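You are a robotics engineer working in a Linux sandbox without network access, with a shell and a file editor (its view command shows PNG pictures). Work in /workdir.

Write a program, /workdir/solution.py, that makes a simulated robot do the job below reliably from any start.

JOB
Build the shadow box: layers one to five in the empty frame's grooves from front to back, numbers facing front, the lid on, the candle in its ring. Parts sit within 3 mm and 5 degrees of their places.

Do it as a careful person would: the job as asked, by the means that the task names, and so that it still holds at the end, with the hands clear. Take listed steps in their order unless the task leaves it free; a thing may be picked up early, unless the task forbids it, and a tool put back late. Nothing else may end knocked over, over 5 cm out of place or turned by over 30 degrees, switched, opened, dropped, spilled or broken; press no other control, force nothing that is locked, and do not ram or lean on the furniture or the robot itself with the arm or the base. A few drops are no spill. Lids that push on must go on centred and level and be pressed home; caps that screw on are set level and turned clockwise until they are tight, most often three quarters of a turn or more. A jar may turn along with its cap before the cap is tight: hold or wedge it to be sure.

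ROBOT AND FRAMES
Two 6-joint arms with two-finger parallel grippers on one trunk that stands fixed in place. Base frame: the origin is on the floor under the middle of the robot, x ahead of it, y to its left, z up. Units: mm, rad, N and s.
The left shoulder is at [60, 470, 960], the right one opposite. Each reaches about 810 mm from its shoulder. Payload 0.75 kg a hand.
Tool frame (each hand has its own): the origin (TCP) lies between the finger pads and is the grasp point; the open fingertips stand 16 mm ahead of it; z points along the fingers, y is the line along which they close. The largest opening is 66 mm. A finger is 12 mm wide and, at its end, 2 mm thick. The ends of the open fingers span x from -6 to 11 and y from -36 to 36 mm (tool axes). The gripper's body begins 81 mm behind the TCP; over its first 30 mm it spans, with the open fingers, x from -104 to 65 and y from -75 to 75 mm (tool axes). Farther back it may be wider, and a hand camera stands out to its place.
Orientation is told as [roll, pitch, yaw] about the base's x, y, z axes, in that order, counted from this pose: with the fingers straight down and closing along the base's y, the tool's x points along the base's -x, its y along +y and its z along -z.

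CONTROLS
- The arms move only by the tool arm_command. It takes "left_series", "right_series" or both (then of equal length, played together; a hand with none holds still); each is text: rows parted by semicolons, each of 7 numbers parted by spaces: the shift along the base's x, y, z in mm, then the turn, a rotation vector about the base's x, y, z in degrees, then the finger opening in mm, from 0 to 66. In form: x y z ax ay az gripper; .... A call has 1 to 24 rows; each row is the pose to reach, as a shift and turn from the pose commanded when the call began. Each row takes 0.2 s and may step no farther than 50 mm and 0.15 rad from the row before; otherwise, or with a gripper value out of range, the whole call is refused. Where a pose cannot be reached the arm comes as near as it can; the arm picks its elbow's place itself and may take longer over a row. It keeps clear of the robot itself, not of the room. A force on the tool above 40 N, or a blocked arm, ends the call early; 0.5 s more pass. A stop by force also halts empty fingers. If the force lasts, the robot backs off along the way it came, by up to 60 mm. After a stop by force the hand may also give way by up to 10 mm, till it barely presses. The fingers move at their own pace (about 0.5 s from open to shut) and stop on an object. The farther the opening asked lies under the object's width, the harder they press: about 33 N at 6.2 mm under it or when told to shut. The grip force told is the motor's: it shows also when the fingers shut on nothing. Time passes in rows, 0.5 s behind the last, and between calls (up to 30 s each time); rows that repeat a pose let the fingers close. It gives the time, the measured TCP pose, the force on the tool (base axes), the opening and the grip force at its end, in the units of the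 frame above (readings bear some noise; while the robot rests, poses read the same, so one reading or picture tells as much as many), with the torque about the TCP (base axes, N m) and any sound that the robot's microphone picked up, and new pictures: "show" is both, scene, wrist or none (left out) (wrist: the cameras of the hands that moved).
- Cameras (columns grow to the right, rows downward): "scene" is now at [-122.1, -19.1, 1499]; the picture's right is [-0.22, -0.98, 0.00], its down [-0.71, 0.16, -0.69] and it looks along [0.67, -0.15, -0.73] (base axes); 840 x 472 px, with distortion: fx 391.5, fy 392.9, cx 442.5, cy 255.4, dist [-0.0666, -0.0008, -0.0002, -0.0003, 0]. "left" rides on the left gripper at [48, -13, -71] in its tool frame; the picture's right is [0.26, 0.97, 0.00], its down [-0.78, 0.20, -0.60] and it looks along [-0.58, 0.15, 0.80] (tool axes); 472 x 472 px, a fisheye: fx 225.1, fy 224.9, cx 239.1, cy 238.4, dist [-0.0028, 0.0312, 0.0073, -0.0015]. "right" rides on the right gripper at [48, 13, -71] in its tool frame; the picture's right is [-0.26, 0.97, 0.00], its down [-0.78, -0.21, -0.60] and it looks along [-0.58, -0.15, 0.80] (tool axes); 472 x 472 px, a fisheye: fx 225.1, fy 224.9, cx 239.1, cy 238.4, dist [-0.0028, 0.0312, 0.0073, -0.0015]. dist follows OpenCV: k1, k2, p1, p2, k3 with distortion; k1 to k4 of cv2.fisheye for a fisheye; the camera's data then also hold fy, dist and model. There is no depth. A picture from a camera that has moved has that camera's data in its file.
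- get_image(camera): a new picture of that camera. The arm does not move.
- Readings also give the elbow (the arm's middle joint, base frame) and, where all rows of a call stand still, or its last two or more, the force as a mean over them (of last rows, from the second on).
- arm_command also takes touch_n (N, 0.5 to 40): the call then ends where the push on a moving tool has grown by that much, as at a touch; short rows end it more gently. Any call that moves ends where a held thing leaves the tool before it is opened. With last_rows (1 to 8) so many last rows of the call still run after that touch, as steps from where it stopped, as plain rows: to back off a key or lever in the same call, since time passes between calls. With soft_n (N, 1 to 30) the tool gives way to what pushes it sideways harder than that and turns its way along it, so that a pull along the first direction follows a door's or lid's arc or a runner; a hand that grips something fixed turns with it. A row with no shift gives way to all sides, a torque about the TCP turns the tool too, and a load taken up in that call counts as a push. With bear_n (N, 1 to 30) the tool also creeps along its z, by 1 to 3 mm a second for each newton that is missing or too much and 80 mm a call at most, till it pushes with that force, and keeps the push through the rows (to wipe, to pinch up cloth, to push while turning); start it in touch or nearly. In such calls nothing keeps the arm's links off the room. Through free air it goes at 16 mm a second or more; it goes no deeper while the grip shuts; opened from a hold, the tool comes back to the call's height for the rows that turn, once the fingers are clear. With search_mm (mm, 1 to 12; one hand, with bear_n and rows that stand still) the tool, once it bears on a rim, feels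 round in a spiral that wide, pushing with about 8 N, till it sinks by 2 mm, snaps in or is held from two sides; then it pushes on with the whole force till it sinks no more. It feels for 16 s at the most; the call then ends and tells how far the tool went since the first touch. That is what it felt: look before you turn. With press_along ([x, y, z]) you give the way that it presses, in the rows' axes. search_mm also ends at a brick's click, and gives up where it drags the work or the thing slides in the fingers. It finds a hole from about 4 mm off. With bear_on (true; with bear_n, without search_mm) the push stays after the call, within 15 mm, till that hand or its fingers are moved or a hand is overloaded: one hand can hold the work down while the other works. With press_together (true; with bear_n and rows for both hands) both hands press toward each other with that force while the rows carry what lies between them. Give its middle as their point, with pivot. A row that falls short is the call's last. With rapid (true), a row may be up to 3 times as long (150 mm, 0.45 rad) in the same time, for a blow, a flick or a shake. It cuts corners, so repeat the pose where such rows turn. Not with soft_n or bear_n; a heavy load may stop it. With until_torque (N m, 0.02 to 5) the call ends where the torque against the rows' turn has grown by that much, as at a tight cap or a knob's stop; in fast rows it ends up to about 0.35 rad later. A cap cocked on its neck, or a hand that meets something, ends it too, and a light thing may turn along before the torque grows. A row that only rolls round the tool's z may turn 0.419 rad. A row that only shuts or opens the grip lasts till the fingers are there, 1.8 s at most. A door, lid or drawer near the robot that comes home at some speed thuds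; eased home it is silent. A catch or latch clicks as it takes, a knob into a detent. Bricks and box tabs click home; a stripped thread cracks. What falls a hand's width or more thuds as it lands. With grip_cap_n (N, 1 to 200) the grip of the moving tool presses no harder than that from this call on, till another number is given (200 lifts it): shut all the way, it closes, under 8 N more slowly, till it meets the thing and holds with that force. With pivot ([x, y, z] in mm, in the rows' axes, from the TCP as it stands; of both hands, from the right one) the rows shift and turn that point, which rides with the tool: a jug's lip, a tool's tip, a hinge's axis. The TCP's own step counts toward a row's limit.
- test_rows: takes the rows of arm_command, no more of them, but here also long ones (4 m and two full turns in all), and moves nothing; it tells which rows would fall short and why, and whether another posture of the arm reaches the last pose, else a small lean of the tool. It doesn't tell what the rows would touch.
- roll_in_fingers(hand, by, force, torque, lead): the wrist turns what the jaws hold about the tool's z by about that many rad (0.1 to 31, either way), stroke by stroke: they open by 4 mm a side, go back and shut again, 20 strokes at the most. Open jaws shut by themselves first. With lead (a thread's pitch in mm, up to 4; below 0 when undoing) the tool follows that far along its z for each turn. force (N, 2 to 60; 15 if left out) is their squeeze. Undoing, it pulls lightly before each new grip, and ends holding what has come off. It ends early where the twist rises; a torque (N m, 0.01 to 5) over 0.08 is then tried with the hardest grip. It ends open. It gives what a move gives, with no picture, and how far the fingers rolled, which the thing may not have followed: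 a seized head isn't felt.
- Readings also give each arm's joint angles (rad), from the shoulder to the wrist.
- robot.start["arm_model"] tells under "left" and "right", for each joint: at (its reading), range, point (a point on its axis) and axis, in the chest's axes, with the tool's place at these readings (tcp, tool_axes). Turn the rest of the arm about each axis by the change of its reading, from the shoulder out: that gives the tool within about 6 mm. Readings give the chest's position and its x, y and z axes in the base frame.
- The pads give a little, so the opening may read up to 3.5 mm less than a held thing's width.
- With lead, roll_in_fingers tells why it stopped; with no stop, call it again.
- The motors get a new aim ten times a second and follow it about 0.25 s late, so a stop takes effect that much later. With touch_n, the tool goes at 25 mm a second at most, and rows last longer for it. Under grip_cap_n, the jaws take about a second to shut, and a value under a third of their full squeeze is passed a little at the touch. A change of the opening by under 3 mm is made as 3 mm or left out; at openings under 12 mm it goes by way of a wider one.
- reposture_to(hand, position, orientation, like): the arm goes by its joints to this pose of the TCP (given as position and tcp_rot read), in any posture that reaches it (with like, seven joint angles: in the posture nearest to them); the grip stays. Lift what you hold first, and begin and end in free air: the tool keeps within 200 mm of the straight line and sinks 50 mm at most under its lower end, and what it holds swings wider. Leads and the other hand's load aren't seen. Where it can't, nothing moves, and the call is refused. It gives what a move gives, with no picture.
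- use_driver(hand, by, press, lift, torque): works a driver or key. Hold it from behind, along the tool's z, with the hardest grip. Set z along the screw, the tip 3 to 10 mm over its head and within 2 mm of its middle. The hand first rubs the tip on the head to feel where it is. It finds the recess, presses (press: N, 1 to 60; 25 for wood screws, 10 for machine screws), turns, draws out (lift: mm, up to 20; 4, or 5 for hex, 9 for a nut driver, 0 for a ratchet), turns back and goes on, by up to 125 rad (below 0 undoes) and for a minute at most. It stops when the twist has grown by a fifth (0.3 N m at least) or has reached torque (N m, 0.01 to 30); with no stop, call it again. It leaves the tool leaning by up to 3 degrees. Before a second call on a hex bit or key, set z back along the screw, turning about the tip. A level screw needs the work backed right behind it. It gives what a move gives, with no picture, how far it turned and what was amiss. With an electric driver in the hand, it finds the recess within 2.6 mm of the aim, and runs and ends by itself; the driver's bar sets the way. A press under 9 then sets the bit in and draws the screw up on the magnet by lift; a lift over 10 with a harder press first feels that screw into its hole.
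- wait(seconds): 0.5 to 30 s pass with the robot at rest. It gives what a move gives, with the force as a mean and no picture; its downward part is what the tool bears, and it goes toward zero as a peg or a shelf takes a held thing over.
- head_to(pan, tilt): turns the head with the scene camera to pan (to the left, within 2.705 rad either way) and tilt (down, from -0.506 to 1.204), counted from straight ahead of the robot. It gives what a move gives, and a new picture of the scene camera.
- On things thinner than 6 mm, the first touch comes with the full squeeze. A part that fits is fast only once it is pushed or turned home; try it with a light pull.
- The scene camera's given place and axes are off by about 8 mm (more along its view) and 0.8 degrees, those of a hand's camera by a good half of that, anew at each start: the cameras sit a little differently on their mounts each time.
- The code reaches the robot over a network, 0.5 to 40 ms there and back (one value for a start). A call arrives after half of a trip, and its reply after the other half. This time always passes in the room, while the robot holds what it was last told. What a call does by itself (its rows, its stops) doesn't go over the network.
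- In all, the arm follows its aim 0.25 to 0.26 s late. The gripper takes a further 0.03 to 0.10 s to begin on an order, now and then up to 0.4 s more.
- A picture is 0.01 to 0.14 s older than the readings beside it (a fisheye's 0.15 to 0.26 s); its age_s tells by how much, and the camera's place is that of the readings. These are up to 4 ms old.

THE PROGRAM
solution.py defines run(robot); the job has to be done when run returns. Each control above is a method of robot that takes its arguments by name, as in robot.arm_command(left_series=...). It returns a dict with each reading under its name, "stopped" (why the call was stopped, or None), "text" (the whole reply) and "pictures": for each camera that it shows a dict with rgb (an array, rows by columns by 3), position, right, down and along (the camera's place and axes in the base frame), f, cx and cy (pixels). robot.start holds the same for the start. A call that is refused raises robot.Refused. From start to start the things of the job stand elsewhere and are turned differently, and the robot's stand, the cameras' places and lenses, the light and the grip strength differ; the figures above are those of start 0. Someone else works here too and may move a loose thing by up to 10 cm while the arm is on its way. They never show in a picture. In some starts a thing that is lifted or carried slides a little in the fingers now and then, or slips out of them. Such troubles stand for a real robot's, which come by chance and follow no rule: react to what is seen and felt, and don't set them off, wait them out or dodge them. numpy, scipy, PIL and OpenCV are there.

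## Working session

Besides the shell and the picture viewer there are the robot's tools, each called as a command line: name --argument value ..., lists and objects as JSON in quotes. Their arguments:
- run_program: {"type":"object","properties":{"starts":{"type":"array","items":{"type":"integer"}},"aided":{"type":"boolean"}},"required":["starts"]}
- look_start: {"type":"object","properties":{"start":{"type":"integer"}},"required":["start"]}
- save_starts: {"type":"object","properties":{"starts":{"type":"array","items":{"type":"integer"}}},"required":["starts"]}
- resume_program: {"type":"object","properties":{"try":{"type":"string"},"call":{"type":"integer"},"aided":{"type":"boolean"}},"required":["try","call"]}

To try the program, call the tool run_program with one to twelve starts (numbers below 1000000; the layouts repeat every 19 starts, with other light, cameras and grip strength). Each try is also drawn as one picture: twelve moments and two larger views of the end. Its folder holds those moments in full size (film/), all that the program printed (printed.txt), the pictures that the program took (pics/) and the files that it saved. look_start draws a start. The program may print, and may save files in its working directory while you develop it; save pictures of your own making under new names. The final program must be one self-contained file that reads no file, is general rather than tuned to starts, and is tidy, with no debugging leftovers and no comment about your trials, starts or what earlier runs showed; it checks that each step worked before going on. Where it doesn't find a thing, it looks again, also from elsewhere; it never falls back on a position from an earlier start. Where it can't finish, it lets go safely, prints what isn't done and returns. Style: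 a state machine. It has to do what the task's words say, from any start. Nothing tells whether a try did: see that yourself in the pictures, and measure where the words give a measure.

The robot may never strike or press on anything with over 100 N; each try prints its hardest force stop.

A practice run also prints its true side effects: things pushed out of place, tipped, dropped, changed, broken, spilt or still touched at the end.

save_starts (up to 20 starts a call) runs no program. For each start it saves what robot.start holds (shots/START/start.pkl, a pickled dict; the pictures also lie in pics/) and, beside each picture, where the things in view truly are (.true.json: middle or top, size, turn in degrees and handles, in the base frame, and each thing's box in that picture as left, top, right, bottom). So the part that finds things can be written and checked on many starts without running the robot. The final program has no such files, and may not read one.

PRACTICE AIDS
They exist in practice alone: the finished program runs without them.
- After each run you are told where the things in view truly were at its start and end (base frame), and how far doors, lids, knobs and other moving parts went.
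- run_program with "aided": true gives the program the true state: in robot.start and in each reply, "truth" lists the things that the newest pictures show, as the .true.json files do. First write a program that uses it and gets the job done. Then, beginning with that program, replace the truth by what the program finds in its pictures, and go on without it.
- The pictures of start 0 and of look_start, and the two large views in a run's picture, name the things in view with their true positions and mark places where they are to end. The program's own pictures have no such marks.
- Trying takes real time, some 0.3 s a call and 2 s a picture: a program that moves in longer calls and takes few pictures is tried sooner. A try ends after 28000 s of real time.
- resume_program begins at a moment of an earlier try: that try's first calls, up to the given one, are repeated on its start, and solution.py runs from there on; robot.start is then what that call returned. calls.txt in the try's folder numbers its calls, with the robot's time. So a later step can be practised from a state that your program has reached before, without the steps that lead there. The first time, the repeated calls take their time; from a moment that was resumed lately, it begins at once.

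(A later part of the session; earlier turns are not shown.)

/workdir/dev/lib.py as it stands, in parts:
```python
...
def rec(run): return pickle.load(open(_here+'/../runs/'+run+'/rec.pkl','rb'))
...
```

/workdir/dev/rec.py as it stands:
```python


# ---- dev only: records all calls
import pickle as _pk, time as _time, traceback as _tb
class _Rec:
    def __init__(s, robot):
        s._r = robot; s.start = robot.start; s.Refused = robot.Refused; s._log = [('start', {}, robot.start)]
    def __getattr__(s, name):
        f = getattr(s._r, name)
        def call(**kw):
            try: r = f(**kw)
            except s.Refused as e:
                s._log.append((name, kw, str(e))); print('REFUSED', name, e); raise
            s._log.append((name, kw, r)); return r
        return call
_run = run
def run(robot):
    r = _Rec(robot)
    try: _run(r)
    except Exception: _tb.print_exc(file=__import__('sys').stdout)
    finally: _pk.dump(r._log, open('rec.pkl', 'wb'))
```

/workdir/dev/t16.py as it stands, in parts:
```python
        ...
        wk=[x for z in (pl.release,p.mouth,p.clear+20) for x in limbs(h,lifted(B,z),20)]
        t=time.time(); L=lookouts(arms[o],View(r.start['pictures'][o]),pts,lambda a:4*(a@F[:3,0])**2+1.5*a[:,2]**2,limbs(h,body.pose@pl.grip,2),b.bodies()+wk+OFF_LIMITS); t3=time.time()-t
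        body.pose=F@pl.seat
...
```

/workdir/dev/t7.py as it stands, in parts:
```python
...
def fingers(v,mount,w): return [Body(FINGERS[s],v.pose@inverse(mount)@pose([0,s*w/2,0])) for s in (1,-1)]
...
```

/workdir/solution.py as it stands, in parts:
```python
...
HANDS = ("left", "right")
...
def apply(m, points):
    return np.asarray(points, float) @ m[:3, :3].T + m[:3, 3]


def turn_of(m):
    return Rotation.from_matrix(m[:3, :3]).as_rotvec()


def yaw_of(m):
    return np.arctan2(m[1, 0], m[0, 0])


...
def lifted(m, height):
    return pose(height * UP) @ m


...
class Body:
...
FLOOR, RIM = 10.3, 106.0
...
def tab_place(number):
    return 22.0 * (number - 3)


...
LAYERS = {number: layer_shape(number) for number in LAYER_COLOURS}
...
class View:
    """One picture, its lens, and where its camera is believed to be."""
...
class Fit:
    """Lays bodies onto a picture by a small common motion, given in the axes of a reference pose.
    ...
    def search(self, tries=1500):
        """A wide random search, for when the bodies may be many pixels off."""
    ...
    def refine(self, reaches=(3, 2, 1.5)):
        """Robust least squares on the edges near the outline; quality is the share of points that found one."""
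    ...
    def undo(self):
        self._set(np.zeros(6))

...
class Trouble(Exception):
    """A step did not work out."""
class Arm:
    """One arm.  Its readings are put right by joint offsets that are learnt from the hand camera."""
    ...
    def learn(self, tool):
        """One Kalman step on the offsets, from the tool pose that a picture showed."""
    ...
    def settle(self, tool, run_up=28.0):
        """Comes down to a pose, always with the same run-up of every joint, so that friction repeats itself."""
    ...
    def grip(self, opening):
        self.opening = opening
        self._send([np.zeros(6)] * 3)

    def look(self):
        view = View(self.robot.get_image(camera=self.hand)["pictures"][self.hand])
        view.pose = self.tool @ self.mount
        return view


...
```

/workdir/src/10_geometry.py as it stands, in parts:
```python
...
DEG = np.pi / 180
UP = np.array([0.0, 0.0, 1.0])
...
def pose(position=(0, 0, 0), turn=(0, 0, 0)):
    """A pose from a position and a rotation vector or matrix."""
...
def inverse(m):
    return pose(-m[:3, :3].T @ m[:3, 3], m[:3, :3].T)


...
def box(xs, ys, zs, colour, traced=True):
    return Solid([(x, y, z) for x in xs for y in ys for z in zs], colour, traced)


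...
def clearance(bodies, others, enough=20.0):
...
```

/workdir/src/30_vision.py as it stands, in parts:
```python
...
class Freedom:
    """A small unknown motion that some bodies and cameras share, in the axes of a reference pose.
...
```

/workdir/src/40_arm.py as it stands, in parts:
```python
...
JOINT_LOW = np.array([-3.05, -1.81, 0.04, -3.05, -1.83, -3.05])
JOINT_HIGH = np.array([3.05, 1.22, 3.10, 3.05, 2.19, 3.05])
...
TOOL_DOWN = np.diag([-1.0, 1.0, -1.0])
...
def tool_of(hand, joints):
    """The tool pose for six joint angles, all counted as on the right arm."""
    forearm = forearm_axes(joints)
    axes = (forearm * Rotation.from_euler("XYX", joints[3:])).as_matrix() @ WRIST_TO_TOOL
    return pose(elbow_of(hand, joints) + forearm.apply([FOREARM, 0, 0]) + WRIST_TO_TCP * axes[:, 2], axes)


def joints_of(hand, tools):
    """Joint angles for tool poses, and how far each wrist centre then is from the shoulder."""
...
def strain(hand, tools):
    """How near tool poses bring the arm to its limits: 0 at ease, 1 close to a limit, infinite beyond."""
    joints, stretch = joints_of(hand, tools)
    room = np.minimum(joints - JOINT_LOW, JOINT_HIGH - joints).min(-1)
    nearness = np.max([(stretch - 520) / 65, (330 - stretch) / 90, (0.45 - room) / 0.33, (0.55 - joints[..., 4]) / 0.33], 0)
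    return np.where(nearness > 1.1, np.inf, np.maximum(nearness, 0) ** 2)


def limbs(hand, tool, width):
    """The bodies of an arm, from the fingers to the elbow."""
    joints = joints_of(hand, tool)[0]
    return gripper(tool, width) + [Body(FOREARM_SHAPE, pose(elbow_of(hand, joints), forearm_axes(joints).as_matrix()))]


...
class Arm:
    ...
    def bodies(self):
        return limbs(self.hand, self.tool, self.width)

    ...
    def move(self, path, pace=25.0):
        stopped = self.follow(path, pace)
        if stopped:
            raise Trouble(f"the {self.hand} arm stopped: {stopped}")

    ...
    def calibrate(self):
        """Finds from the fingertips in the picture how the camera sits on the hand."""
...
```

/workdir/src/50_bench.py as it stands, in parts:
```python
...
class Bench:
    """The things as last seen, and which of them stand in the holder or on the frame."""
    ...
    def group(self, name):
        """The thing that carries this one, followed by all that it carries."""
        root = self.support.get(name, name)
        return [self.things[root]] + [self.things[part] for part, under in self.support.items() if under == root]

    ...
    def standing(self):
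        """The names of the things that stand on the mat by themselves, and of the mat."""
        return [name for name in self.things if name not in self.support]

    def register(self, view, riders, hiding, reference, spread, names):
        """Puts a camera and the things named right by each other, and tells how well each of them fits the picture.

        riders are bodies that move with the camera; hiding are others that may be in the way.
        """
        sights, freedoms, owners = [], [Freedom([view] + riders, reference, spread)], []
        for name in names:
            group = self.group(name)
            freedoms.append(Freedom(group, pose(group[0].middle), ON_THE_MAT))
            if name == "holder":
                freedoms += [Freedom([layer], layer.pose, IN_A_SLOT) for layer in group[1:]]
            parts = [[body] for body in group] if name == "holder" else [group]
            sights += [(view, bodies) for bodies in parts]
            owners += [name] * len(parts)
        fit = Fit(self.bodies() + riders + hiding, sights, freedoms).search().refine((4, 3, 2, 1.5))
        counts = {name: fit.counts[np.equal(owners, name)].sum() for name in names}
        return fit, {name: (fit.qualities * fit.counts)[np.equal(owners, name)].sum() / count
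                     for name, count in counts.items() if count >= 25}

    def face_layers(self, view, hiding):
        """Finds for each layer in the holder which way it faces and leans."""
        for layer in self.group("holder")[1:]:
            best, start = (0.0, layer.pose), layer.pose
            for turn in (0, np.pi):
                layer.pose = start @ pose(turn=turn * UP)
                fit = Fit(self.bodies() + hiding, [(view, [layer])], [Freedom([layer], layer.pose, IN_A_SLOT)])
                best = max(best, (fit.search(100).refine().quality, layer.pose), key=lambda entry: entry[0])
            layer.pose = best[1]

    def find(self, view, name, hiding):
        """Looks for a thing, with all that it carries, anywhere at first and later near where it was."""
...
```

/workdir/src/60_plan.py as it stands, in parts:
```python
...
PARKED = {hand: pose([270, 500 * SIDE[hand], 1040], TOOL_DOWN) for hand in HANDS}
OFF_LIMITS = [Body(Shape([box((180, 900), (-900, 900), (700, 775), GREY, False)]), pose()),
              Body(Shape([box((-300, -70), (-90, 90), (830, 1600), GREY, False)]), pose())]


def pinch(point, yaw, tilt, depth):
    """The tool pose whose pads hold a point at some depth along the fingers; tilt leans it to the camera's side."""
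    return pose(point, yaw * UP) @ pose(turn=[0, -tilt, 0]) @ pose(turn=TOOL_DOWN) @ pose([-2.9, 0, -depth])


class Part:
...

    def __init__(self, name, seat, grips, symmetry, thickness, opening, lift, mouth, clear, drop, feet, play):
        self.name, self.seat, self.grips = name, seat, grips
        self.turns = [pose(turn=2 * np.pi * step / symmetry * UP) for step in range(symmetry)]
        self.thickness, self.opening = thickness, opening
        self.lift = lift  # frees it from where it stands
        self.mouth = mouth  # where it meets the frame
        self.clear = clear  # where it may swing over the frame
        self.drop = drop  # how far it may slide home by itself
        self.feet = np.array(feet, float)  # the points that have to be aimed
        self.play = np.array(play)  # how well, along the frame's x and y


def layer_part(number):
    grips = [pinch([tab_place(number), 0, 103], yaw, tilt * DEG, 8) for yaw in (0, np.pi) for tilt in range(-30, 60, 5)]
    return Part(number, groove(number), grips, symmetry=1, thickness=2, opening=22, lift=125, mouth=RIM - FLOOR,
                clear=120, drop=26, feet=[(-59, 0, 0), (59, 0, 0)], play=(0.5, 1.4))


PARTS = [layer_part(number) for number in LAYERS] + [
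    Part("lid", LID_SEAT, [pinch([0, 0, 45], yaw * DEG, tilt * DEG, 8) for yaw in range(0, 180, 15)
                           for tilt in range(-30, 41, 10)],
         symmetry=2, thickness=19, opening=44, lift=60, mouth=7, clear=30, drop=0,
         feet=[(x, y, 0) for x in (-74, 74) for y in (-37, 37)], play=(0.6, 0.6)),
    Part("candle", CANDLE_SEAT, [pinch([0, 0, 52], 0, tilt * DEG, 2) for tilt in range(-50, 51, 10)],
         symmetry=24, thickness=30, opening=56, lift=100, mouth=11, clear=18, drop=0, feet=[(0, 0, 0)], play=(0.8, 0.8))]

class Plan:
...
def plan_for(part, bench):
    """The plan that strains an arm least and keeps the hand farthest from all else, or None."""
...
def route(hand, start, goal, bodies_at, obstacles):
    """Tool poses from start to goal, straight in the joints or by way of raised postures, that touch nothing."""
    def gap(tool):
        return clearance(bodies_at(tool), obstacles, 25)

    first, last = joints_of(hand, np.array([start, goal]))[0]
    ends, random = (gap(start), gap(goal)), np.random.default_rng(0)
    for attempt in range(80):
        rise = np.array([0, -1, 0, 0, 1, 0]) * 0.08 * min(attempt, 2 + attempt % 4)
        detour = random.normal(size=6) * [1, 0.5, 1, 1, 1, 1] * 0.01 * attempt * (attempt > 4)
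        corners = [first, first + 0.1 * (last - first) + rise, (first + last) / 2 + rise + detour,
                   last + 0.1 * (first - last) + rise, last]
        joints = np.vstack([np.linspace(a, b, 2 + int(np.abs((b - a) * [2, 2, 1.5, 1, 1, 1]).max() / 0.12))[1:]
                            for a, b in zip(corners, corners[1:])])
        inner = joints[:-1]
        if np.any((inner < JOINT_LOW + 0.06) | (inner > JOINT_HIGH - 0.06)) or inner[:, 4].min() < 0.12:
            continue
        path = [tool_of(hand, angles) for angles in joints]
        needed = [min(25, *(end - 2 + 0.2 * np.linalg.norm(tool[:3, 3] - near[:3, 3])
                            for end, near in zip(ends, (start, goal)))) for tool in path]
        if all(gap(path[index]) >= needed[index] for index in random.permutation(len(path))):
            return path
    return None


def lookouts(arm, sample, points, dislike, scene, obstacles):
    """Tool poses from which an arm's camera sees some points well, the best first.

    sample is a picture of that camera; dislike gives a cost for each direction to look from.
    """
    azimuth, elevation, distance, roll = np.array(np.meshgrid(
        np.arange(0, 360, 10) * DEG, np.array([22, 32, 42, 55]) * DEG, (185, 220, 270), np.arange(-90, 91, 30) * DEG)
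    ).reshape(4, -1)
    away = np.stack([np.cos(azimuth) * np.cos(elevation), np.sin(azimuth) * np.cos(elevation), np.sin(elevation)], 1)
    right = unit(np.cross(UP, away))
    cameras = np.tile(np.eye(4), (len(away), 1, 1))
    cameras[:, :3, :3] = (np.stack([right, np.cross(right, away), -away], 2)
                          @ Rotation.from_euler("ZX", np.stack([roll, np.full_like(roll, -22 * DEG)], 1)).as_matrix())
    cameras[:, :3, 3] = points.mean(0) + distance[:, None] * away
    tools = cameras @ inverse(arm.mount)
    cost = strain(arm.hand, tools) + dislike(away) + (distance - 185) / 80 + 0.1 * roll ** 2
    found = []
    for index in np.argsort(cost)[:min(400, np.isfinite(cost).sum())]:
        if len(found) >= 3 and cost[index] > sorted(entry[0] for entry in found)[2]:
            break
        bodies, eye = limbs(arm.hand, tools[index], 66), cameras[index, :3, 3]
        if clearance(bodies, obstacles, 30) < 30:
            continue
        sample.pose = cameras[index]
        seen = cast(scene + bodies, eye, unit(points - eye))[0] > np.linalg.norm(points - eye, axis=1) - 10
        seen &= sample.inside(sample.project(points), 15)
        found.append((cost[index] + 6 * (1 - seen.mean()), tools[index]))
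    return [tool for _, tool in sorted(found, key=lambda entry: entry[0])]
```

View /workdir/runs/007_start9/film.png

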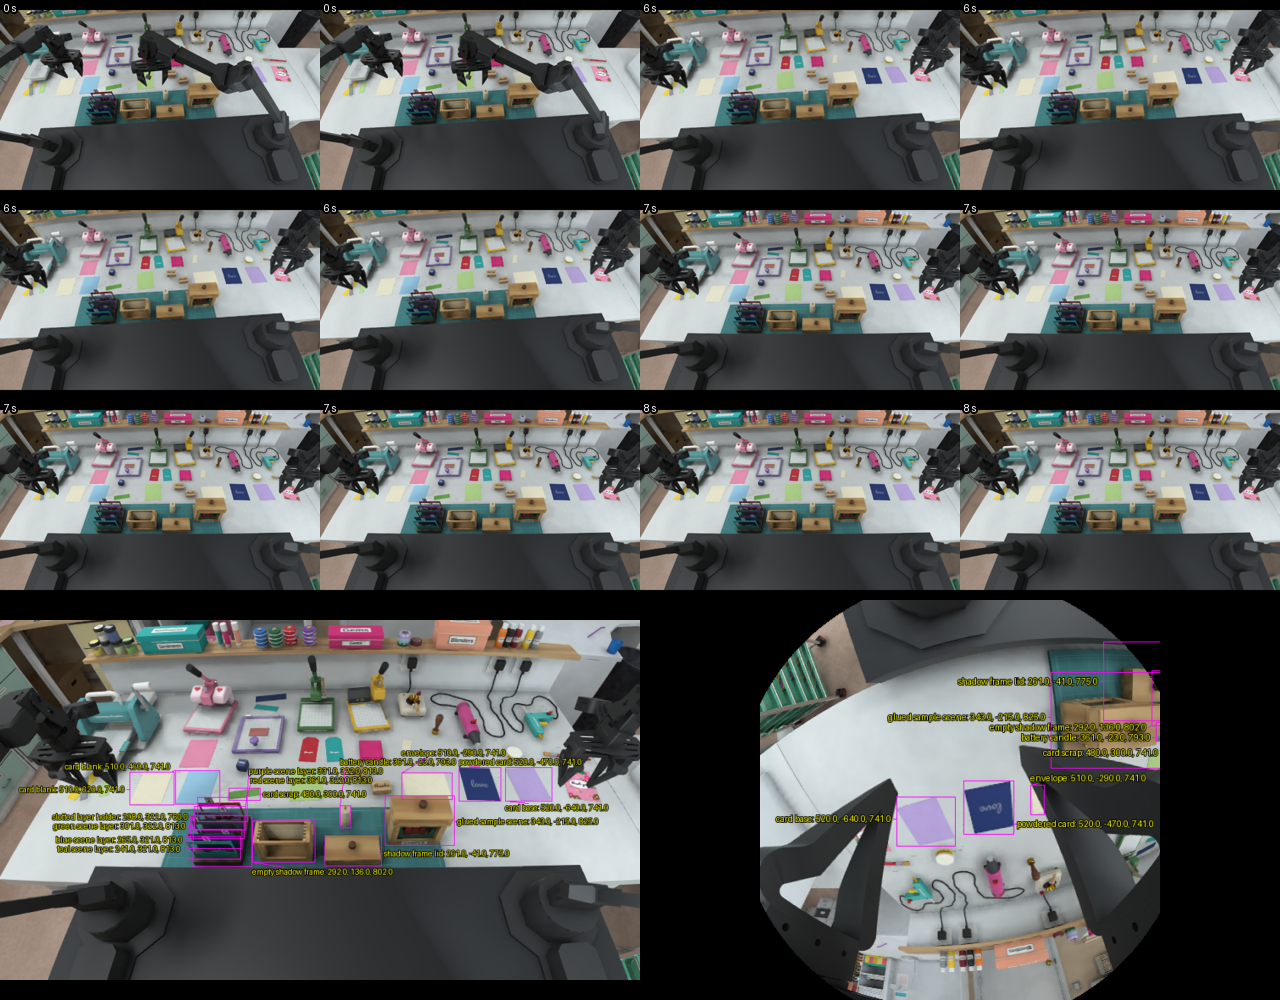

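```bash
cd /workdir; python - <<'EOF'
s=open('src/60_plan.py').read()
s=s.replace("box((-300, -70), (-90, 90)","box((-300, -150), (-90, 90)")
s=s.replace('''def pinch(point, yaw, tilt, depth):
    """The tool pose whose pads hold a point at some depth along the fingers; tilt leans it to the camera's side."""
    return pose(point, yaw * UP) @ pose(turn=[0, -tilt, 0]) @ pose(turn=TOOL_DOWN) @ pose([-2.9, 0, -depth])
''','''def pinch(point, yaw, tilt, pad=(2.9, 0, 8)):
    """The tool pose that has a spot between its pads at a point; tilt leans it to the camera's side."""
    return pose(point, yaw * UP) @ pose(turn=[0, -tilt, 0]) @ pose(turn=TOOL_DOWN) @ inverse(pose(pad))
''')
s=s.replace("tilt * DEG, 8) for yaw in (0, np.pi) for tilt in range(-30, 60, 5)]","tilt * DEG) for yaw in (0, np.pi) for tilt in range(-45, 61, 5)]")
s=s.replace("yaw * DEG, tilt * DEG, 8)","yaw * DEG, tilt * DEG)")
s=s.replace('''[pinch([0, 0, 52], 0, tilt * DEG, 2) for tilt in range(-50, 51, 10)],''','''[pinch([0, 0, 58], 0, tilt * DEG, (x, 0, 3)) for tilt in range(-40, 41, 5) for x in (-1, 3)],''')
s=s.replace("clear=18, drop=0","clear=18, drop=4")
s=s.replace("(185, 220, 270)","(200, 240, 290)").replace("(distance - 185) / 80","(distance - 200) / 80").replace("min(400, np","min(1500, np")
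s=s.replace("if clearance(bodies, obstacles, 30) < 30:","if clearance(bodies, obstacles, 25) < 25:")
a=s.index("    first, last = joints_of(hand, np.array([start, goal]))"); b=s.index("def lookouts")
s=s[:a]+'''    first, last = joints_of(hand, np.array([start, goal]))[0]
    ends, random = (gap(start), gap(goal)), np.random.default_rng(0)
    for attempt in range(120):
        rise = np.array([0, -1, 0, 0, 1, 0]) * 0.08 * (attempt % 6)
        detour = random.normal(size=6) * [1, 0.5, 1, 1, 1, 1] * 0.006 * attempt * (attempt >= 12)
        corners = [first, first + 0.04 * (last - first) + rise, (first + last) / 2 + rise + detour,
                   last + 0.04 * (first - last) + rise, last]
        joints = np.vstack([np.linspace(a, b, 2 + int(np.abs((b - a) * [2, 2, 1.5, 1, 1, 1]).max() / 0.12))[1:]
                            for a, b in zip(corners, corners[1:])])
        inner = joints[:-1]
        if np.any((inner < JOINT_LOW + 0.06) | (inner > JOINT_HIGH - 0.06)) or inner[:, 4].min() < 0.12:
            continue
        path = [tool_of(hand, angles) for angles in joints]
        needed = [min(25 if attempt < 6 else 12, *(end - 3 + 0.1 * np.linalg.norm(tool[:3, 3] - near[:3, 3])
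                                                   for end, near in zip(ends, (start, goal)))) for tool in path]
        if all(gap(path[index]) >= needed[index] for index in random.permutation(len(path))):
            return path
    return None


'''+s[b:]
open('src/60_plan.py','w').write(s)
s=open('src/40_arm.py').read()
s=s.replace("np.where(nearness > 1.1,","np.where(nearness > 1.2,")
open('src/40_arm.py','w').write(s)
EOF
cd dev; export OMP_NUM_THREADS=1; (python t16.py 0 3 4 5 7 > /tmp/a & python t16.py 9 17 18 15 > /tmp/b; wait); cat /tmp/a /tmp/b | cut -c1-125
```

```text
== 0 -64
1      left  tilt  40 rel 12 str 562 gap 10.2 7.4 j6   1.6   0.1 route 14 obs az  14 el 42 d200  t 0.2 0.1 0.5
2      left  tilt  45 rel 20 str 566 gap 10.3 5.5 j6   1.6   0.2 route 14 obs az  24 el 42 d200  t 0.1 0.0 0.4
3      right tilt -30 rel  0 str 585 gap 4.0 2.2 j6   2.3   1.4 route 12 obs az -36 el 32 d200  t 0.2 0.0 0.1
4      right tilt  50 rel 16 str 581 gap 12.5 3.9 j6  -1.4  -2.1 route 10 obs az -26 el 42 d200  t 0.2 0.0 0.0
5      right tilt -25 rel  8 str 568 gap 17.0 2.7 j6   2.3   1.4 route 12 obs az -26 el 42 d200  t 0.3 0.1 0.0
lid    right tilt  -0 rel  0 str 526 gap 10.9 11.7 j6  -2.4  -2.6 route 17 obs az-146 el 22 d240  t 0.1 0.1 0.2
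candle right tilt  10 rel  0 str 592 gap 20.0 4.8 j6   1.8  -2.9 route 40 obs az -26 el 32 d290  t 6.1 0.8 0.4
== 3 133
1      right tilt -35 rel 12 str 581 gap 9.2 8.2 j6   2.3  -1.1 route 34 obs az   7 el 22 d240  t 0.3 0.1 0.3
2 NO PLAN
3      right tilt -25 rel  0 str 548 gap 5.0 8.7 j6   2.4  -1.1 route 34 obs az  17 el 42 d240  t 0.2 0.1 0.3
4      right tilt -30 rel  0 str 564 gap 10.3 2.2 j6   2.2  -1.0 route 34 obs az   7 el 32 d240  t 0.3 0.1 0.3
5      right tilt -15 rel  8 str 544 gap 20.0 3.6 j6   2.5  -1.1 route 34 obs az   7 el 32 d240  t 0.4 0.1 0.2
lid    right tilt  -0 rel  0 str 502 gap 17.1 11.7 j6   0.1  -0.3 route 16 obs az   7 el 22 d290  t 0.1 0.2 0.4
candle right tilt  15 rel  0 str 446 gap 11.4 9.0 j6   2.5   0.3 route 22 obs az   7 el 42 d240  t 3.0 0.1 0.4
== 4 99
1      left  tilt -30 rel 12 str 544 gap 10.3 7.7 j6   0.8  -2.3 route 30 obs az-179 el 22 d240  t 0.3 0.1 0.4
2      left  tilt -15 rel  4 str 569 gap 11.5 3.5 j6   0.9  -2.5 route 32 obs az-179 el 22 d240  t 0.3 0.1 0.4
3      left  tilt -15 rel  4 str 547 gap 5.9 3.5 j6   0.7  -2.5 route 30 obs az-179 el 22 d240  t 0.3 0.1 0.4
4      left  tilt -15 rel  4 str 557 gap 20.0 3.5 j6   0.8  -2.5 route 32 obs az-179 el 22 d240  t 0.3 0.1 0.4
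5      left  tilt -15 rel  8 str 513 gap 20.0 3.6 j6   0.6  -2.5 route 30 obs az-169 el 32 d200  t 0.5 0.1 0.2
lid    right tilt -30 rel  0 str 551 gap 10.1 8.2 j6  -1.5  -2.3 route 17 obs az  31 el 42 d200  t 0.7 0.7 0.8
candle right tilt  15 rel  0 str 552 gap 20.0 9.0 j6   1.0   1.1 route 15 obs az  31 el 32 d240  t 3.4 0.1 1.7
== 5 164
1      left  tilt -15 rel 12 str 544 gap 12.1 8.4 j6   0.8   2.4 route 18 obs az 176 el 32 d240  t 0.3 0.1 0.4
2      left  tilt -15 rel  4 str 534 gap 11.5 3.5 j6   0.8   2.3 route 16 obs az 176 el 32 d240  t 0.3 0.1 0.4
3      left  tilt -15 rel  4 str 526 gap 5.9 3.5 j6   0.6   2.3 route 18 obs az 176 el 32 d240  t 0.4 0.1 0.4
4      left  tilt -15 rel  4 str 523 gap 20.0 3.5 j6   0.7   2.2 route 16 obs az-164 el 32 d200  t 0.4 0.1 0.4
5      left  tilt -15 rel  8 str 512 gap 20.0 3.6 j6   0.5   2.1 route 18 obs az-164 el 32 d200  t 0.5 0.1 0.2
lid    right tilt  20 rel  0 str 557 gap 19.9 9.6 j6   1.7   0.0 route 20 obs az  -4 el 22 d200  t 0.5 0.2 0.1
candle right tilt  15 rel  0 str 496 gap 20.0 9.0 j6   1.0  -0.3 route 12 obs az   6 el 22 d200  t 3.2 0.1 0.1
== 7 -90
1      left  tilt -35 rel 12 str 546 gap 10.3 8.3 j6  -1.6  -2.2 route 10 obs az -10 el 42 d200  t 0.3 0.0 0.2
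2      left  tilt -35 rel 20 str 568 gap 11.6 5.2 j6  -1.7  -2.3 route 12 obs az  -0 el 42 d200  t 0.3 0.0 0.4
3      right tilt -25 rel  4 str 579 gap 5.0 2.7 j6   2.4   2.0 route 13 obs az  -0 el 32 d240  t 0.4 0.0 0.2
4      right tilt  40 rel  0 str 575 gap 13.5 1.7 j6  -1.1  -1.8 route 14 obs az -10 el 22 d200  t 0.3 0.0 0.1
5      right tilt -20 rel  8 str 560 gap 20.0 3.2 j6   2.4   2.0 route 12 obs az  -0 el 42 d200  t 0.3 0.1 0.1
lid    right tilt  -0 rel  0 str 505 gap 16.1 11.7 j6  -1.0   2.4 route 34 obs az -20 el 42 d200  t 0.0 0.2 0.2
candle right tilt  15 rel  0 str 557 gap 10.0 9.0 j6   0.7  -2.5 route 28 obs az  -0 el 42 d240  t 5.0 0.1 0.3
== 9 -90
1      left  tilt  -0 rel  8 str 429 gap 12.2 6.3 j6   1.2   0.6 route 14 obs az  10 el 42 d290  t 0.2 0.1 0.6
2      left  tilt -15 rel  4 str 484 gap 11.5 3.5 j6   0.9   0.4 route 14 obs az  10 el 22 d240  t 0.4 0.0 0.4
3      left  tilt -15 rel  4 str 505 gap 5.9 3.5 j6   0.7   0.4 route 11 obs az  10 el 32 d240  t 0.3 0.1 0.2
4      left  tilt -15 rel  4 str 526 gap 20.0 3.5 j6   0.8   0.4 route 10 obs az  10 el 32 d240  t 0.5 0.0 0.2
5      left  tilt  10 rel  8 str 531 gap 20.0 3.1 j6  -2.6  -2.7 route 12 obs az  10 el 32 d240  t 0.4 0.0 0.2
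lid    left  tilt  10 rel  0 str 526 gap 15.7 10.9 j6   0.1   0.4 route 17 obs az  10 el 32 d240  t 0.6 0.2 0.2
candle left  tilt  15 rel  0 str 543 gap 9.3 9.0 j6   0.0   2.4 route 22 obs az  10 el 42 d240  t 3.8 0.1 0.2
== 17 94
1      left  tilt -30 rel 12 str 550 gap 10.3 7.7 j6   0.6  -2.4 route 30 obs az 176 el 22 d240  t 0.3 0.1 0.3
2      left  tilt -20 rel  4 str 560 gap 9.9 3.2 j6   0.8  -2.6 route 32 obs az 176 el 22 d240  t 0.3 0.1 0.3
3      left  tilt -15 rel  4 str 555 gap 5.9 3.5 j6   0.6  -2.6 route 30 obs az 176 el 22 d240  t 0.3 0.1 0.3
4      left  tilt -15 rel  4 str 547 gap 20.0 3.5 j6   0.7  -2.6 route 32 obs az 176 el 22 d240  t 0.3 0.1 0.3
5      left  tilt -15 rel  8 str 512 gap 20.0 3.6 j6   0.5  -2.6 route 30 obs az-174 el 42 d200  t 0.4 0.1 0.3
lid    right tilt  10 rel  0 str 526 gap 8.9 10.2 j6   0.1   0.2 route 16 obs az 176 el 22 d240  t 0.4 0.2 0.4
candle right tilt  15 rel  0 str 518 gap 19.5 9.0 j6  -2.5   1.4 route None obs az  26 el 32 d240  t 3.3 2.6 1.1
== 18 -171
1      right tilt -40 rel 12 str 571 gap 6.6 7.3 j6   2.3  -1.4 route 38 obs az  -9 el 42 d240  t 0.3 0.1 0.7
2      right tilt -35 rel  0 str 597 gap 3.5 1.8 j6   2.4  -1.5 route 38 obs az  -9 el 42 d240  t 0.2 0.1 0.5
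3      right tilt -25 rel  4 str 560 gap 5.0 2.7 j6   2.6  -1.7 route 42 obs az  -9 el 42 d240  t 0.3 0.1 0.5
4      right tilt -30 rel  0 str 562 gap 10.0 2.2 j6   2.4  -1.5 route 41 obs az -19 el 22 d200  t 0.3 0.1 0.2
5      right tilt -15 rel  8 str 556 gap 20.0 3.6 j6   2.7  -1.9 route 44 obs az   1 el 22 d200  t 0.4 0.2 0.0
lid    right tilt -10 rel  0 str 487 gap 10.2 10.2 j6   0.0   1.5 route 18 obs az   1 el 22 d200  t 0.3 0.2 0.0
candle right tilt  15 rel  0 str 440 gap 20.0 9.0 j6  -2.3  -1.1 route 12 obs az   1 el 22 d200  t 3.4 0.1 0.1
== 15 136
1      left  tilt  25 rel 12 str 542 gap 10.4 7.4 j6  -2.5  -0.3 route 22 obs az-176 el 32 d240  t 0.3 0.1 0.4
2      left  tilt  20 rel  4 str 551 gap 9.7 3.4 j6  -2.4  -0.3 route 20 obs az-176 el 32 d240  t 0.3 0.1 0.4
3      left  tilt  15 rel  4 str 543 gap 5.9 3.1 j6  -2.6  -0.3 route 22 obs az-176 el 32 d240  t 0.3 0.1 0.4
4      left  tilt  15 rel  4 str 552 gap 20.0 3.1 j6  -2.5  -0.4 route 20 obs az 174 el 42 d240  t 0.3 0.1 0.6
5      left  tilt  10 rel  8 str 529 gap 20.0 3.1 j6  -2.7  -0.4 route 22 obs az 174 el 42 d240  t 0.4 0.1 0.8
lid    right tilt  20 rel  0 str 519 gap 12.8 10.2 j6  -2.6   0.3 route 28 obs az   4 el 32 d200  t 0.5 0.2 0.0
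candle right tilt  15 rel  0 str 510 gap 20.0 9.0 j6  -2.6   0.4 route 28 obs az  -6 el 22 d200  t 3.1 0.1 0.1
```

```bash
cd /workdir; cat > src/70_job.py <<'EOF'


# ---------------------------------------------------------------- the job

FIRST_LOOK, LATER_LOOK = np.array([0.035] * 3 + [11.0] * 3), np.array([0.014] * 3 + [4.0] * 3)
IN_THE_FINGERS = (0.02, 0.05, 0.02, 2.0, 0.6, 2.0)


class Job:
    """The state machine.  Each state is a method that returns the next one."""

    def __init__(self, robot):
        self.robot, self.bench = robot, Bench()
        self.arms = {hand: Arm(robot, hand) for hand in HANDS}
        self.looked = set()
        self.todo = list(PARTS)
        self.plan = self.hold = None

    def run(self):
        state = self.begin
        while state:
            state = state()

    # ---- shorthands

    @property
    def part(self):
        return self.todo[0]

    @property
    def body(self):
        return self.bench.things[self.part.name]

    @property
    def worker(self):
        return self.arms[self.plan.hand]

    @property
    def watcher(self):
        return self.other(self.worker)

    def other(self, arm):
        return next(one for one in self.arms.values() if one is not arm)

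    def seat(self, height=0.0):
        return lifted(self.bench.things["frame"].pose @ self.plan.seat, height)

    def miss(self, height):
        """How far the part's feet are from where they belong at a height over the seat, in the frame's axes."""
        offsets = apply(self.body.pose, self.part.feet) - apply(self.seat(height), self.part.feet)
        return offsets @ self.bench.things["frame"].pose[:3, :3]

    # ---- moving

    def travel(self, arm, goal):
        load = [self.body] if self.hold is not None and arm is self.worker else []
        obstacles = self.bench.bodies(but=load) + OFF_LIMITS + self.other(arm).bodies()
        path = route(arm.hand, arm.tool, goal, lambda tool: limbs(arm.hand, tool, arm.width)
                     + [Body(body.shape, tool @ self.hold) for body in load], obstacles)
        if path is None:
            raise Trouble(f"the {arm.hand} arm has no free way")
        arm.move(path, 20 if load else 30)
        for body in load:
            body.pose = arm.tool @ self.hold

    def park(self, arm):
        self.travel(arm, PARKED[arm.hand])

    def go_and_look(self, arm, points, dislike, hiding, busy=()):
        obstacles = self.bench.bodies() + OFF_LIMITS + self.other(arm).bodies() + list(busy)
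        tools = lookouts(arm, View(self.robot.start["pictures"][arm.hand]), points, dislike, hiding, obstacles)
        if not tools:
            raise Trouble(f"the {arm.hand} arm has no place to look from")
        self.travel(arm, tools[0])

    # ---- seeing

    def locate(self, arm, name):
        """Finds from a hand's camera where that hand truly is, and where a thing and its neighbours stand."""
        bench, view = self.bench, arm.look()
        root = bench.support.get(name, name)
        near = [one for one in bench.standing()
                if one == "mat" or np.linalg.norm(bench.things[one].middle - bench.things[root].middle) < 260]
        for spread in (LATER_LOOK, FIRST_LOOK, 1.6 * FIRST_LOOK)[arm.hand not in self.looked:]:
            fit, qualities = bench.register(view, arm.bodies(), self.other(arm).bodies(), view.pose, spread, near)
            if qualities.get(root, 0) > 0.5:
                arm.learn(view.pose @ inverse(arm.mount))
                self.looked.add(arm.hand)
                return view
            fit.undo()
        raise Trouble(f"the {root} is not where it was")

    def watch(self):
        """Finds from both hand cameras where the held part is, over the frame and in the fingers."""
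        worker, watcher, body = self.worker, self.watcher, self.body
        body.pose = worker.tool @ self.hold
        own, side, frame = worker.look(), watcher.look(), self.bench.group("frame")
        holding, looking = worker.bodies(), watcher.bodies()
        scene = self.bench.bodies() + holding + looking
        watching = Freedom([side] + looking, side.pose, LATER_LOOK / 2)
        sliding = Freedom([body], worker.tool, IN_THE_FINGERS)
        carrying = Freedom([own, body] + holding, own.pose, LATER_LOOK)
        sights = [(side, frame), (side, [body]), (own, frame), (own, [body])]
        Fit(scene, sights[:1], [watching]).refine((3,))
        Fit(scene, sights[3:], [sliding]).search(200)
        Fit(scene, sights[1:3], [carrying]).search()
        fit = Fit(scene, sights, [watching, sliding, carrying]).refine((3, 2, 1.5, 1.5))
        if fit.qualities[:2].min() < 0.45:
            raise Trouble("the part or the frame is not where it should be")
        watcher.learn(side.pose @ inverse(watcher.mount))
        worker.learn(own.pose @ inverse(worker.mount))
        self.hold = inverse(worker.tool) @ body.pose

    def head_view(self):
        return View(self.robot.head_to(pan=0, tilt=0.95)["pictures"]["scene"])

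    # ---- states

    def begin(self):
        for arm in self.arms.values():
            arm.opening = 66.0
            self.park(arm)
            arm.calibrate()
        view = self.head_view()
        hiding = [body for arm in self.arms.values() for body in arm.bodies()]
        for name in ("mat", "sample", "frame", "lid", "candle", "holder"):
            if not self.bench.find(view, name, hiding):
                raise Trouble(f"the {name} is not to be seen")
        return self.read_numbers

    def read_numbers(self):
        holder = self.bench.things["holder"].pose
        arm = self.arms["left" if holder[1, 3] > 0 else "right"]
        points = np.array([apply(self.bench.things[number].pose, [tab_place(number), 0, 101]) for number in LAYERS])
        self.go_and_look(arm, points, lambda away: 4 * (away @ holder[:3, 0]) ** 2 + (away[:, 0] > 0), [])
        view = self.locate(arm, "holder")
        self.bench.face_layers(view, arm.bodies())
        self.park(arm)
        return self.choose

    def choose(self):
        if not self.todo:
            return None
        self.plan = plan_for(self.part, self.bench)
        if self.plan is None:
            raise Trouble("no grip reaches both places")
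        self.body.pose = self.body.pose @ self.plan.turn
        return self.reach

    def reach(self):
        arm = self.worker
        self.travel(arm, lifted(self.body.pose @ self.plan.grip, 75))
        self.locate(arm, self.part.name)
        arm.opening = self.part.opening
        return self.grasp

    def grasp(self):
        arm, part = self.worker, self.part
        for height, play in ((part.over, 3.5), (0, 1.8)):
            for _ in range(5):
                arm.settle(lifted(self.body.pose @ self.plan.grip, height), part.over + 22 - height)
                self.locate(arm, part.name)
                miss = arm.tool[:3, 3] - lifted(self.body.pose @ self.plan.grip, height)[:3, 3]
                if np.linalg.norm(miss) < play:
                    break
            else:
                raise Trouble("the hand does not get to the part")
        arm.grip(0.0)
        self.hold = inverse(arm.tool) @ self.body.pose
        self.hold = pose([0, -(self.hold @ self.plan.grip)[1, 3], 0]) @ self.hold
        self.bench.support.pop(part.name, None)
        return self.lift

    def lift(self):
        arm = self.worker
        arm.move([lifted(arm.tool, 20), lifted(arm.tool, self.part.lift)], [7, 15])
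        self.body.pose = arm.tool @ self.hold
        return self.carry

    def carry(self):
        part, frame = self.part, self.bench.things["frame"].pose
        self.travel(self.worker, self.seat(part.clear + 20) @ inverse(self.hold))
        low = self.seat(part.mouth + 5)
        points = np.vstack([apply(low, part.feet), apply(low, (self.body.shape.low + self.body.shape.high) / 2),
                            apply(frame, [(x, y, RIM) for x in (-70, 70) for y in (0, 66)])])
        busy = [body for height in (self.plan.release, part.mouth, part.clear)
                for body in limbs(self.plan.hand, self.seat(height) @ inverse(self.hold), part.opening)]
        self.go_and_look(self.watcher, points, lambda away: 4 * (away @ frame[:3, 0]) ** 2 + 1.5 * away[:, 2] ** 2,
                         limbs(self.plan.hand, low @ inverse(self.hold), part.thickness), busy)
        self.locate(self.watcher, "frame")
        self.watch()
        return self.align

    def align(self):
        part = self.part
        for height, play in ((part.clear, 3.0), (part.mouth + 5, part.play)):
            for _ in range(8):
                self.worker.settle(self.seat(height) @ inverse(self.hold), part.clear + 20 - height)
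                self.watch()
                if np.all(np.abs(self.miss(height)[:, :2]) < play):
                    break
            else:
                raise Trouble("the part cannot be lined up")
        return self.insert

    def insert(self):
        arm, part = self.worker, self.part
        for height in (part.mouth - 10, part.mouth - 50, self.plan.release):
            height = max(height, self.plan.release)
            arm.move([lifted(arm.tool, -self.miss(height)[:, 2].mean())], 7)
            self.watch()
            if self.miss(height)[:, 2].max() > 4:
                raise Trouble("the part does not go in")
            if height == self.plan.release:
                break
        return self.release

    def release(self):
        arm = self.worker
        arm.grip(self.part.thickness + 10.0)
        self.hold, self.body.pose = None, self.seat()
        self.bench.support[self.part.name] = "frame"
        arm.move([lifted(arm.tool, 70)], 10)
        self.locate(self.watcher, "frame")
        self.park(self.watcher)
        arm.opening = 66.0
        self.park(arm)
        self.todo.pop(0)
        return self.choose


def run(robot):
    Job(robot).run()
EOF
python - <<'EOF'
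s=open('/workdir/src/60_plan.py').read()
s=s.replace("opening, lift, mouth","opening, over, lift, mouth").replace("        self.lift = lift  #","        self.over = over  # where the fingertips are just above it\n        self.lift = lift  #")
s=s.replace("opening=22, lift","opening=22, over=28, lift").replace("opening=44, lift","opening=44, over=26, lift").replace("opening=56, lift","opening=56, over=30, lift")
open('/workdir/src/60_plan.py','w').write(s)
EOF
cat > dev/hooks.py <<'EOF'


# ---- dev only: prints
import time as _tm
np.set_printoptions(suppress=True, precision=1, linewidth=200)
_T0 = _tm.process_time()
def _hook(cls, name, after=None, before=None):
    f = getattr(cls, name)
    def g(s, *a, **k):
        if before: before(s, *a, **k)
        r = f(s, *a, **k)
        if after: after(s, r, *a, **k)
        return r
    g.__name__ = name
    setattr(cls, name, g)
def _n(j): return len(getattr(j.robot, '_log', ())) - 1
_last = {}
_hook(Fit, 'refine', lambda s, r, *a: _last.update(fit=s))
for _s in STATES if 'STATES' in globals() else 'begin read_numbers choose reach grasp lift carry align insert release'.split():
    _hook(Job, _s, before=lambda j, _s=_s: print('[%d %.0fs] %s %s' % (_n(j), _tm.process_time() - _T0, _s, j.todo[0].name if j.todo else ''), flush=True))
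_hook(Job, 'choose', lambda j, r: j.todo and j.plan and print('   plan', j.plan.hand, 'tilt %.0f' % (np.arcsin(-j.plan.grip[2, 0]) / DEG), 'release', j.plan.release))
_hook(Arm, 'calibrate', lambda a, r: print('   mount', a.hand, a.mount[:3, 3], '%.2f' % _last['fit'].quality))
_hook(Bench, 'register', lambda b, r, *a: print('   reg', ' '.join('%s %.2f' % x for x in r[1].items()), 'cam', r[0].freedoms[0].taken * r[0].freedoms[0].spread / [DEG, DEG, DEG, 1, 1, 1]))
_hook(Bench, 'face_layers', lambda b, r, *a: print('   faces', [(k, round(yaw_of(b.things[k].pose) / DEG), round(b.things[k].pose[0, 2] / DEG, 1)) for k in LAYERS]))
def _loc(j, r, arm, name):
    if j.plan and j.hold is None and arm is j.worker and name == j.part.name:
        print('   [%d] tool-grip' % _n(j), arm.tool[:3, 3] - (j.body.pose @ j.plan.grip)[:3, 3], turn_of(inverse(j.body.pose @ j.plan.grip) @ arm.tool) / DEG)
_hook(Job, 'locate', _loc)
def _watch(j, r, *a, **k):
    f = _last['fit']; m = j.miss(0); h = j.hold @ j.plan.grip; rel = inverse(j.seat()) @ j.body.pose
    print('   [%d] watch q' % _n(j), (f.qualities * 100).round().astype(int), 'n', f.counts, 'feet', m.mean(0).round(2), 'rot', turn_of(rel) / DEG, 'hold', h[:3, 3], turn_of(h) / DEG, flush=True)
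_hook(Job, 'watch', _watch)
EOF
cat > build.sh <<'EOF'
#!/bin/bash
cd /workdir
if [ "$1" = dev ]; then cat src/*.py dev/hooks.py $2 dev/rec.py > solution.py; else cat src/*.py > solution.py; fi
python -m py_compile solution.py && rm -rf __pycache__
EOF
chmod +x build.sh; ./build.sh dev
```

```text
(no output)
```

run_program --starts '[9]' --aided true

```text
start 9: the program ran to its end; ended at 71 s after 24 calls; force stops 0; side effects: sb layer1 is still touched; picture: runs/008_start9/film.png
truly, at the start (base frame, mm): empty shadow frame middle [292.0, 136.0, 802.0], turned -90.0 degrees; green scene layer middle [301.0, 322.0, 813.0], turned -90.0 degrees; red scene layer middle [361.0, 322.0, 813.0], turned -90.0 degrees; teal scene layer middle [241.0, 321.0, 813.0], turned -90.0 degrees; purple scene layer middle [331.0, 322.0, 813.0], turned -90.0 degrees; blue scene layer middle [265.0, 321.0, 813.0], turned -90.0 degrees; shadow frame lid middle [261.0, -41.0, 775.0], turned -90.0 degrees; battery candle middle [361.0, -23.0, 793.0], turned -180.0 degrees; teal project mat middle [300.0, 97.0, 744.0], turned -90.0 degrees; slotted layer holder middle [298.0, 322.0, 760.0], turned -90.0 degrees; glued sample scene middle [343.0, -215.0, 825.0], turned -90.0 degrees; card scrap middle [480.0, 300.0, 741.0], turned -170.0 degrees; card blank middle [510.0, 460.0, 741.0], turned -91.0 degrees; card blank middle [520.0, 100.0, 741.0], turned -86.0 degrees; rubber stamp middle [490.0, -140.0, 753.0], turned -84.0 degrees; rubber stamp middle [550.0, -70.0, 753.0], turned -90.0 degrees
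truly, at the end (base frame, mm): empty shadow frame middle [292.0, 136.0, 802.0], turned -90.0 degrees; green scene layer middle [253.0, 135.0, 959.0], turned -89.0 degrees; red scene layer middle [358.0, 324.0, 813.0], turned -89.0 degrees; teal scene layer middle [239.0, 321.0, 813.0], turned -89.0 degrees; purple scene layer middle [328.0, 323.0, 813.0], turned -89.0 degrees; blue scene layer middle [262.0, 321.0, 813.0], turned -89.0 degrees; shadow frame lid middle [261.0, -41.0, 775.0], turned -90.0 degrees; battery candle middle [361.0, -23.0, 793.0], turned -180.0 degrees; teal project mat middle [300.0, 97.0, 744.0], turned -90.0 degrees; slotted layer holder middle [295.0, 322.0, 760.0], turned -89.0 degrees; glued sample scene middle [343.0, -215.0, 825.0], turned -90.0 degrees; card scrap middle [480.0, 300.0, 741.0], turned -170.0 degrees; card blank middle [520.0, 100.0, 741.0], turned -86.0 degrees; rubber stamp middle [490.0, -140.0, 753.0], turned -84.0 degrees; ink cube middle [590.0, 320.0, 755.0], turned -100.0 degrees
[0 0s] begin 1
   mount left [ 52.3  -9.9 -74.4] 1.00
   mount right [ 42.5  15.4 -66.8] 0.99
[6 6s] read_numbers 1
   reg mat 0.88 frame 0.72 holder 0.69 cam [-0.5 -1.2 -0.4  5.2 -4.4  3.7]
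   faces [(1, -89, np.float64(2.9)), (2, -89, np.float64(3.3)), (3, -89, np.float64(2.8)), (4, -89, np.float64(3.0)), (5, -89, np.float64(-2.8))]
[11 8s] choose 1
   plan left tilt -0 release 8
[11 9s] reach 1
   reg mat 0.92 frame 0.75 holder 0.85 cam [ 0.  -0.2 -0.2  2.  -1.5 -1. ]
   [13] tool-grip [ 2.6  5.  82.7] [ 0.3 -1.2 -1.1]
[13 10s] grasp 1
   reg mat 0.97 frame 0.83 holder 0.72 cam [ 0.   0.   0.  -0.3  0.7 -0.4]
   [15] tool-grip [-0.2 -2.3 29. ] [-0.2  0.2  0.6]
   reg mat 0.94 frame 0.85 holder 0.73 cam [ 0.1  0.1  0.  -0.5  0.1 -0.1]
   [17] tool-grip [-1.3 -1.   0.3] [-0.1 -0.2  0.3]
[18 12s] lift 1
[19 12s] carry 1
Traceback (most recent call last):
  File "solution.py", line 1299, in run
    try: _run(r)
         ~~~~^^^
  File "solution.py", line 1248, in run
    Job(robot).run()
    ~~~~~~~~~~~~~~^^
  File "solution.py", line 1037, in run
    state = state()
  File "solution.py", line 1259, in g
    r = f(s, *a, **k)
  File "solution.py", line 1205, in carry
    self.locate(self.watcher, "frame")
    ~~~~~~~~~~~^^^^^^^^^^^^^^^^^^^^^^^
  File "solution.py", line 1259, in g
    r = f(s, *a, **k)
  File "solution.py", line 1100, in locate
    fit, qualities = bench.register(view, arm.bodies(), self.other(arm).bodies(), view.pose, spread, near)
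                     ~~~~~~~~~~~~~~^^^^^^^^^^^^^^^^^^^^^^^^^^^^^^^^^^^^^^^^^^^^^^^^^^^^^^^^^^^^^^^^^^^^^^^
  File "solution.py", line 1259, in g
    r = f(s, *a, **k)
  File "solution.py", line 792, in register
    counts = {name: fit.counts[np.equal(owners, name)].sum() for name in names}
                               ~~~~~~~~^^^^^^^^^^^^^^
numpy._core._exceptions._UFuncNoLoopError: ufunc 'equal' did not contain a loop with signature matching types (<class 'numpy.dtypes.StrDType'>, <class 'numpy.dtypes._PyLongDType'>) -> None
```

```bash
cd /workdir; sed -i 's/self.bench.support.pop(part.name, None)/self.bench.support[part.name] = "hand"/' src/70_job.py; sed -i 's/fit.counts\[np.equal(owners, name)\]/fit.counts[owners == index]/; s/(fit.qualities \* fit.counts)\[np.equal(owners, name)\]/(fit.qualities * fit.counts)[owners == index]/' src/50_bench.py; python - <<'EOF'
s=open('/workdir/src/50_bench.py').read()
a=s.index("        counts = {name: fit.counts"); b=s.index("    def face_layers")
s=s[:a]+'''        counts, hits = (np.bincount(owners, values) for values in (fit.counts, fit.counts * fit.qualities))
        return fit, {name: hit / count for name, count, hit in zip(names, counts, hits) if count >= 25}

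'''+s[b:]
s=s.replace("owners += [name] * len(parts)","owners += [names.index(name)] * len(parts)")
open('/workdir/src/50_bench.py','w').write(s)
EOF
./build.sh dev
```

```text
(no output)
```

run_program --starts '[9]' --aided true

```text
start 9: the program ran to its end; ended at 78 s after 27 calls; force stops 0; side effects: sb layer1 is still touched; picture: runs/009_start9/film.png
truly, at the start (base frame, mm): empty shadow frame middle [292.0, 136.0, 802.0], turned -90.0 degrees; green scene layer middle [301.0, 322.0, 813.0], turned -90.0 degrees; red scene layer middle [361.0, 322.0, 813.0], turned -90.0 degrees; teal scene layer middle [241.0, 321.0, 813.0], turned -90.0 degrees; purple scene layer middle [331.0, 322.0, 813.0], turned -90.0 degrees; blue scene layer middle [265.0, 321.0, 813.0], turned -90.0 degrees; shadow frame lid middle [261.0, -41.0, 775.0], turned -90.0 degrees; battery candle middle [361.0, -23.0, 793.0], turned -180.0 degrees; teal project mat middle [300.0, 97.0, 744.0], turned -90.0 degrees; slotted layer holder middle [298.0, 322.0, 760.0], turned -90.0 degrees; glued sample scene middle [343.0, -215.0, 825.0], turned -90.0 degrees; card scrap middle [480.0, 300.0, 741.0], turned -170.0 degrees; card blank middle [510.0, 460.0, 741.0], turned -91.0 degrees; card blank middle [520.0, 100.0, 741.0], turned -86.0 degrees; rubber stamp middle [490.0, -140.0, 753.0], turned -84.0 degrees; rubber stamp middle [550.0, -70.0, 753.0], turned -90.0 degrees
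truly, at the end (base frame, mm): empty shadow frame middle [292.0, 136.0, 802.0], turned -90.0 degrees; green scene layer middle [254.0, 138.0, 959.0], turned -90.0 degrees; red scene layer middle [359.0, 324.0, 813.0], turned -89.0 degrees; teal scene layer middle [239.0, 321.0, 813.0], turned -89.0 degrees; purple scene layer middle [329.0, 323.0, 813.0], turned -89.0 degrees; blue scene layer middle [263.0, 322.0, 813.0], turned -89.0 degrees; shadow frame lid middle [261.0, -41.0, 775.0], turned -90.0 degrees; battery candle middle [361.0, -23.0, 793.0], turned -180.0 degrees; teal project mat middle [300.0, 97.0, 744.0], turned -90.0 degrees; slotted layer holder middle [296.0, 323.0, 760.0], turned -89.0 degrees; glued sample scene middle [343.0, -215.0, 825.0], turned -90.0 degrees; card scrap middle [480.0, 300.0, 741.0], turned -170.0 degrees; card blank middle [520.0, 100.0, 741.0], turned -86.0 degrees; rubber stamp middle [490.0, -140.0, 753.0], turned -84.0 degrees; ink cube middle [590.0, 320.0, 755.0], turned -100.0 degrees
[0 0s] begin 1
   mount left [ 52.3  -9.9 -74.4] 1.00
   mount right [ 42.5  15.4 -66.8] 0.99
[6 5s] read_numbers 1
   reg mat 0.88 frame 0.73 holder 0.69 cam [-0.6 -1.2 -0.3  5.2 -4.2  3.6]
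   faces [(1, -90, np.float64(2.8)), (2, -90, np.float64(3.3)), (3, -90, np.float64(2.8)), (4, -90, np.float64(1.0)), (5, -90, np.float64(-2.7))]
[11 7s] choose 1
   plan left tilt -0 release 8
[11 7s] reach 1
   reg mat 0.98 frame 0.75 holder 0.85 cam [ 0.1 -0.2 -0.3  2.3 -1.5 -1.4]
   [13] tool-grip [ 2.7  3.8 82.6] [ 0.4 -1.1 -0.7]
[13 8s] grasp 1
   reg mat 0.98 frame 0.82 holder 0.74 cam [ 0.  -0.   0.1 -0.2  0.3  0.4]
   [15] tool-grip [-0.5 -1.  27.6] [-0.5  0.2  0.7]
   reg mat 0.93 frame 0.85 holder 0.74 cam [-0.   0.2  0.1 -0.4  0.1  0.4]
   [17] tool-grip [-0.5 -1.9  0.6] [ 0.3 -0.2  0. ]
   reg mat 0.97 frame 0.69 holder 0.58 cam [ 0.  -0.4 -0.2  0.6 -0.6 -0.4]
   [19] tool-grip [ 0.5  1.4 -0.8] [ 0.7 -0.2  0.5]
[20 11s] lift 1
[21 11s] carry 1
   reg mat 0.03 frame 0.19 lid 0.11 candle 0.10 holder 0.28 cam [-2.7 -0.1 -0.7 -1.2  1.8  2.1]
   reg mat 0.10 frame 0.14 lid 0.07 candle 0.14 holder 0.25 cam [-2.   0.4 -0.4 -3.9  4.4  3.1]
Traceback (most recent call last):
  File "solution.py", line 1298, in run
    try: _run(r)
         ~~~~^^^
  File "solution.py", line 1247, in run
    Job(robot).run()
    ~~~~~~~~~~~~~~^^
  File "solution.py", line 1036, in run
    state = state()
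  File "solution.py", line 1258, in g
    r = f(s, *a, **k)
  File "solution.py", line 1204, in carry
    self.locate(self.watcher, "frame")
    ~~~~~~~~~~~^^^^^^^^^^^^^^^^^^^^^^^
  File "solution.py", line 1258, in g
    r = f(s, *a, **k)
  File "solution.py", line 1105, in locate
    raise Trouble(f"the {root} is not where it was")
<run_path>.Trouble: the frame is not where it was
```

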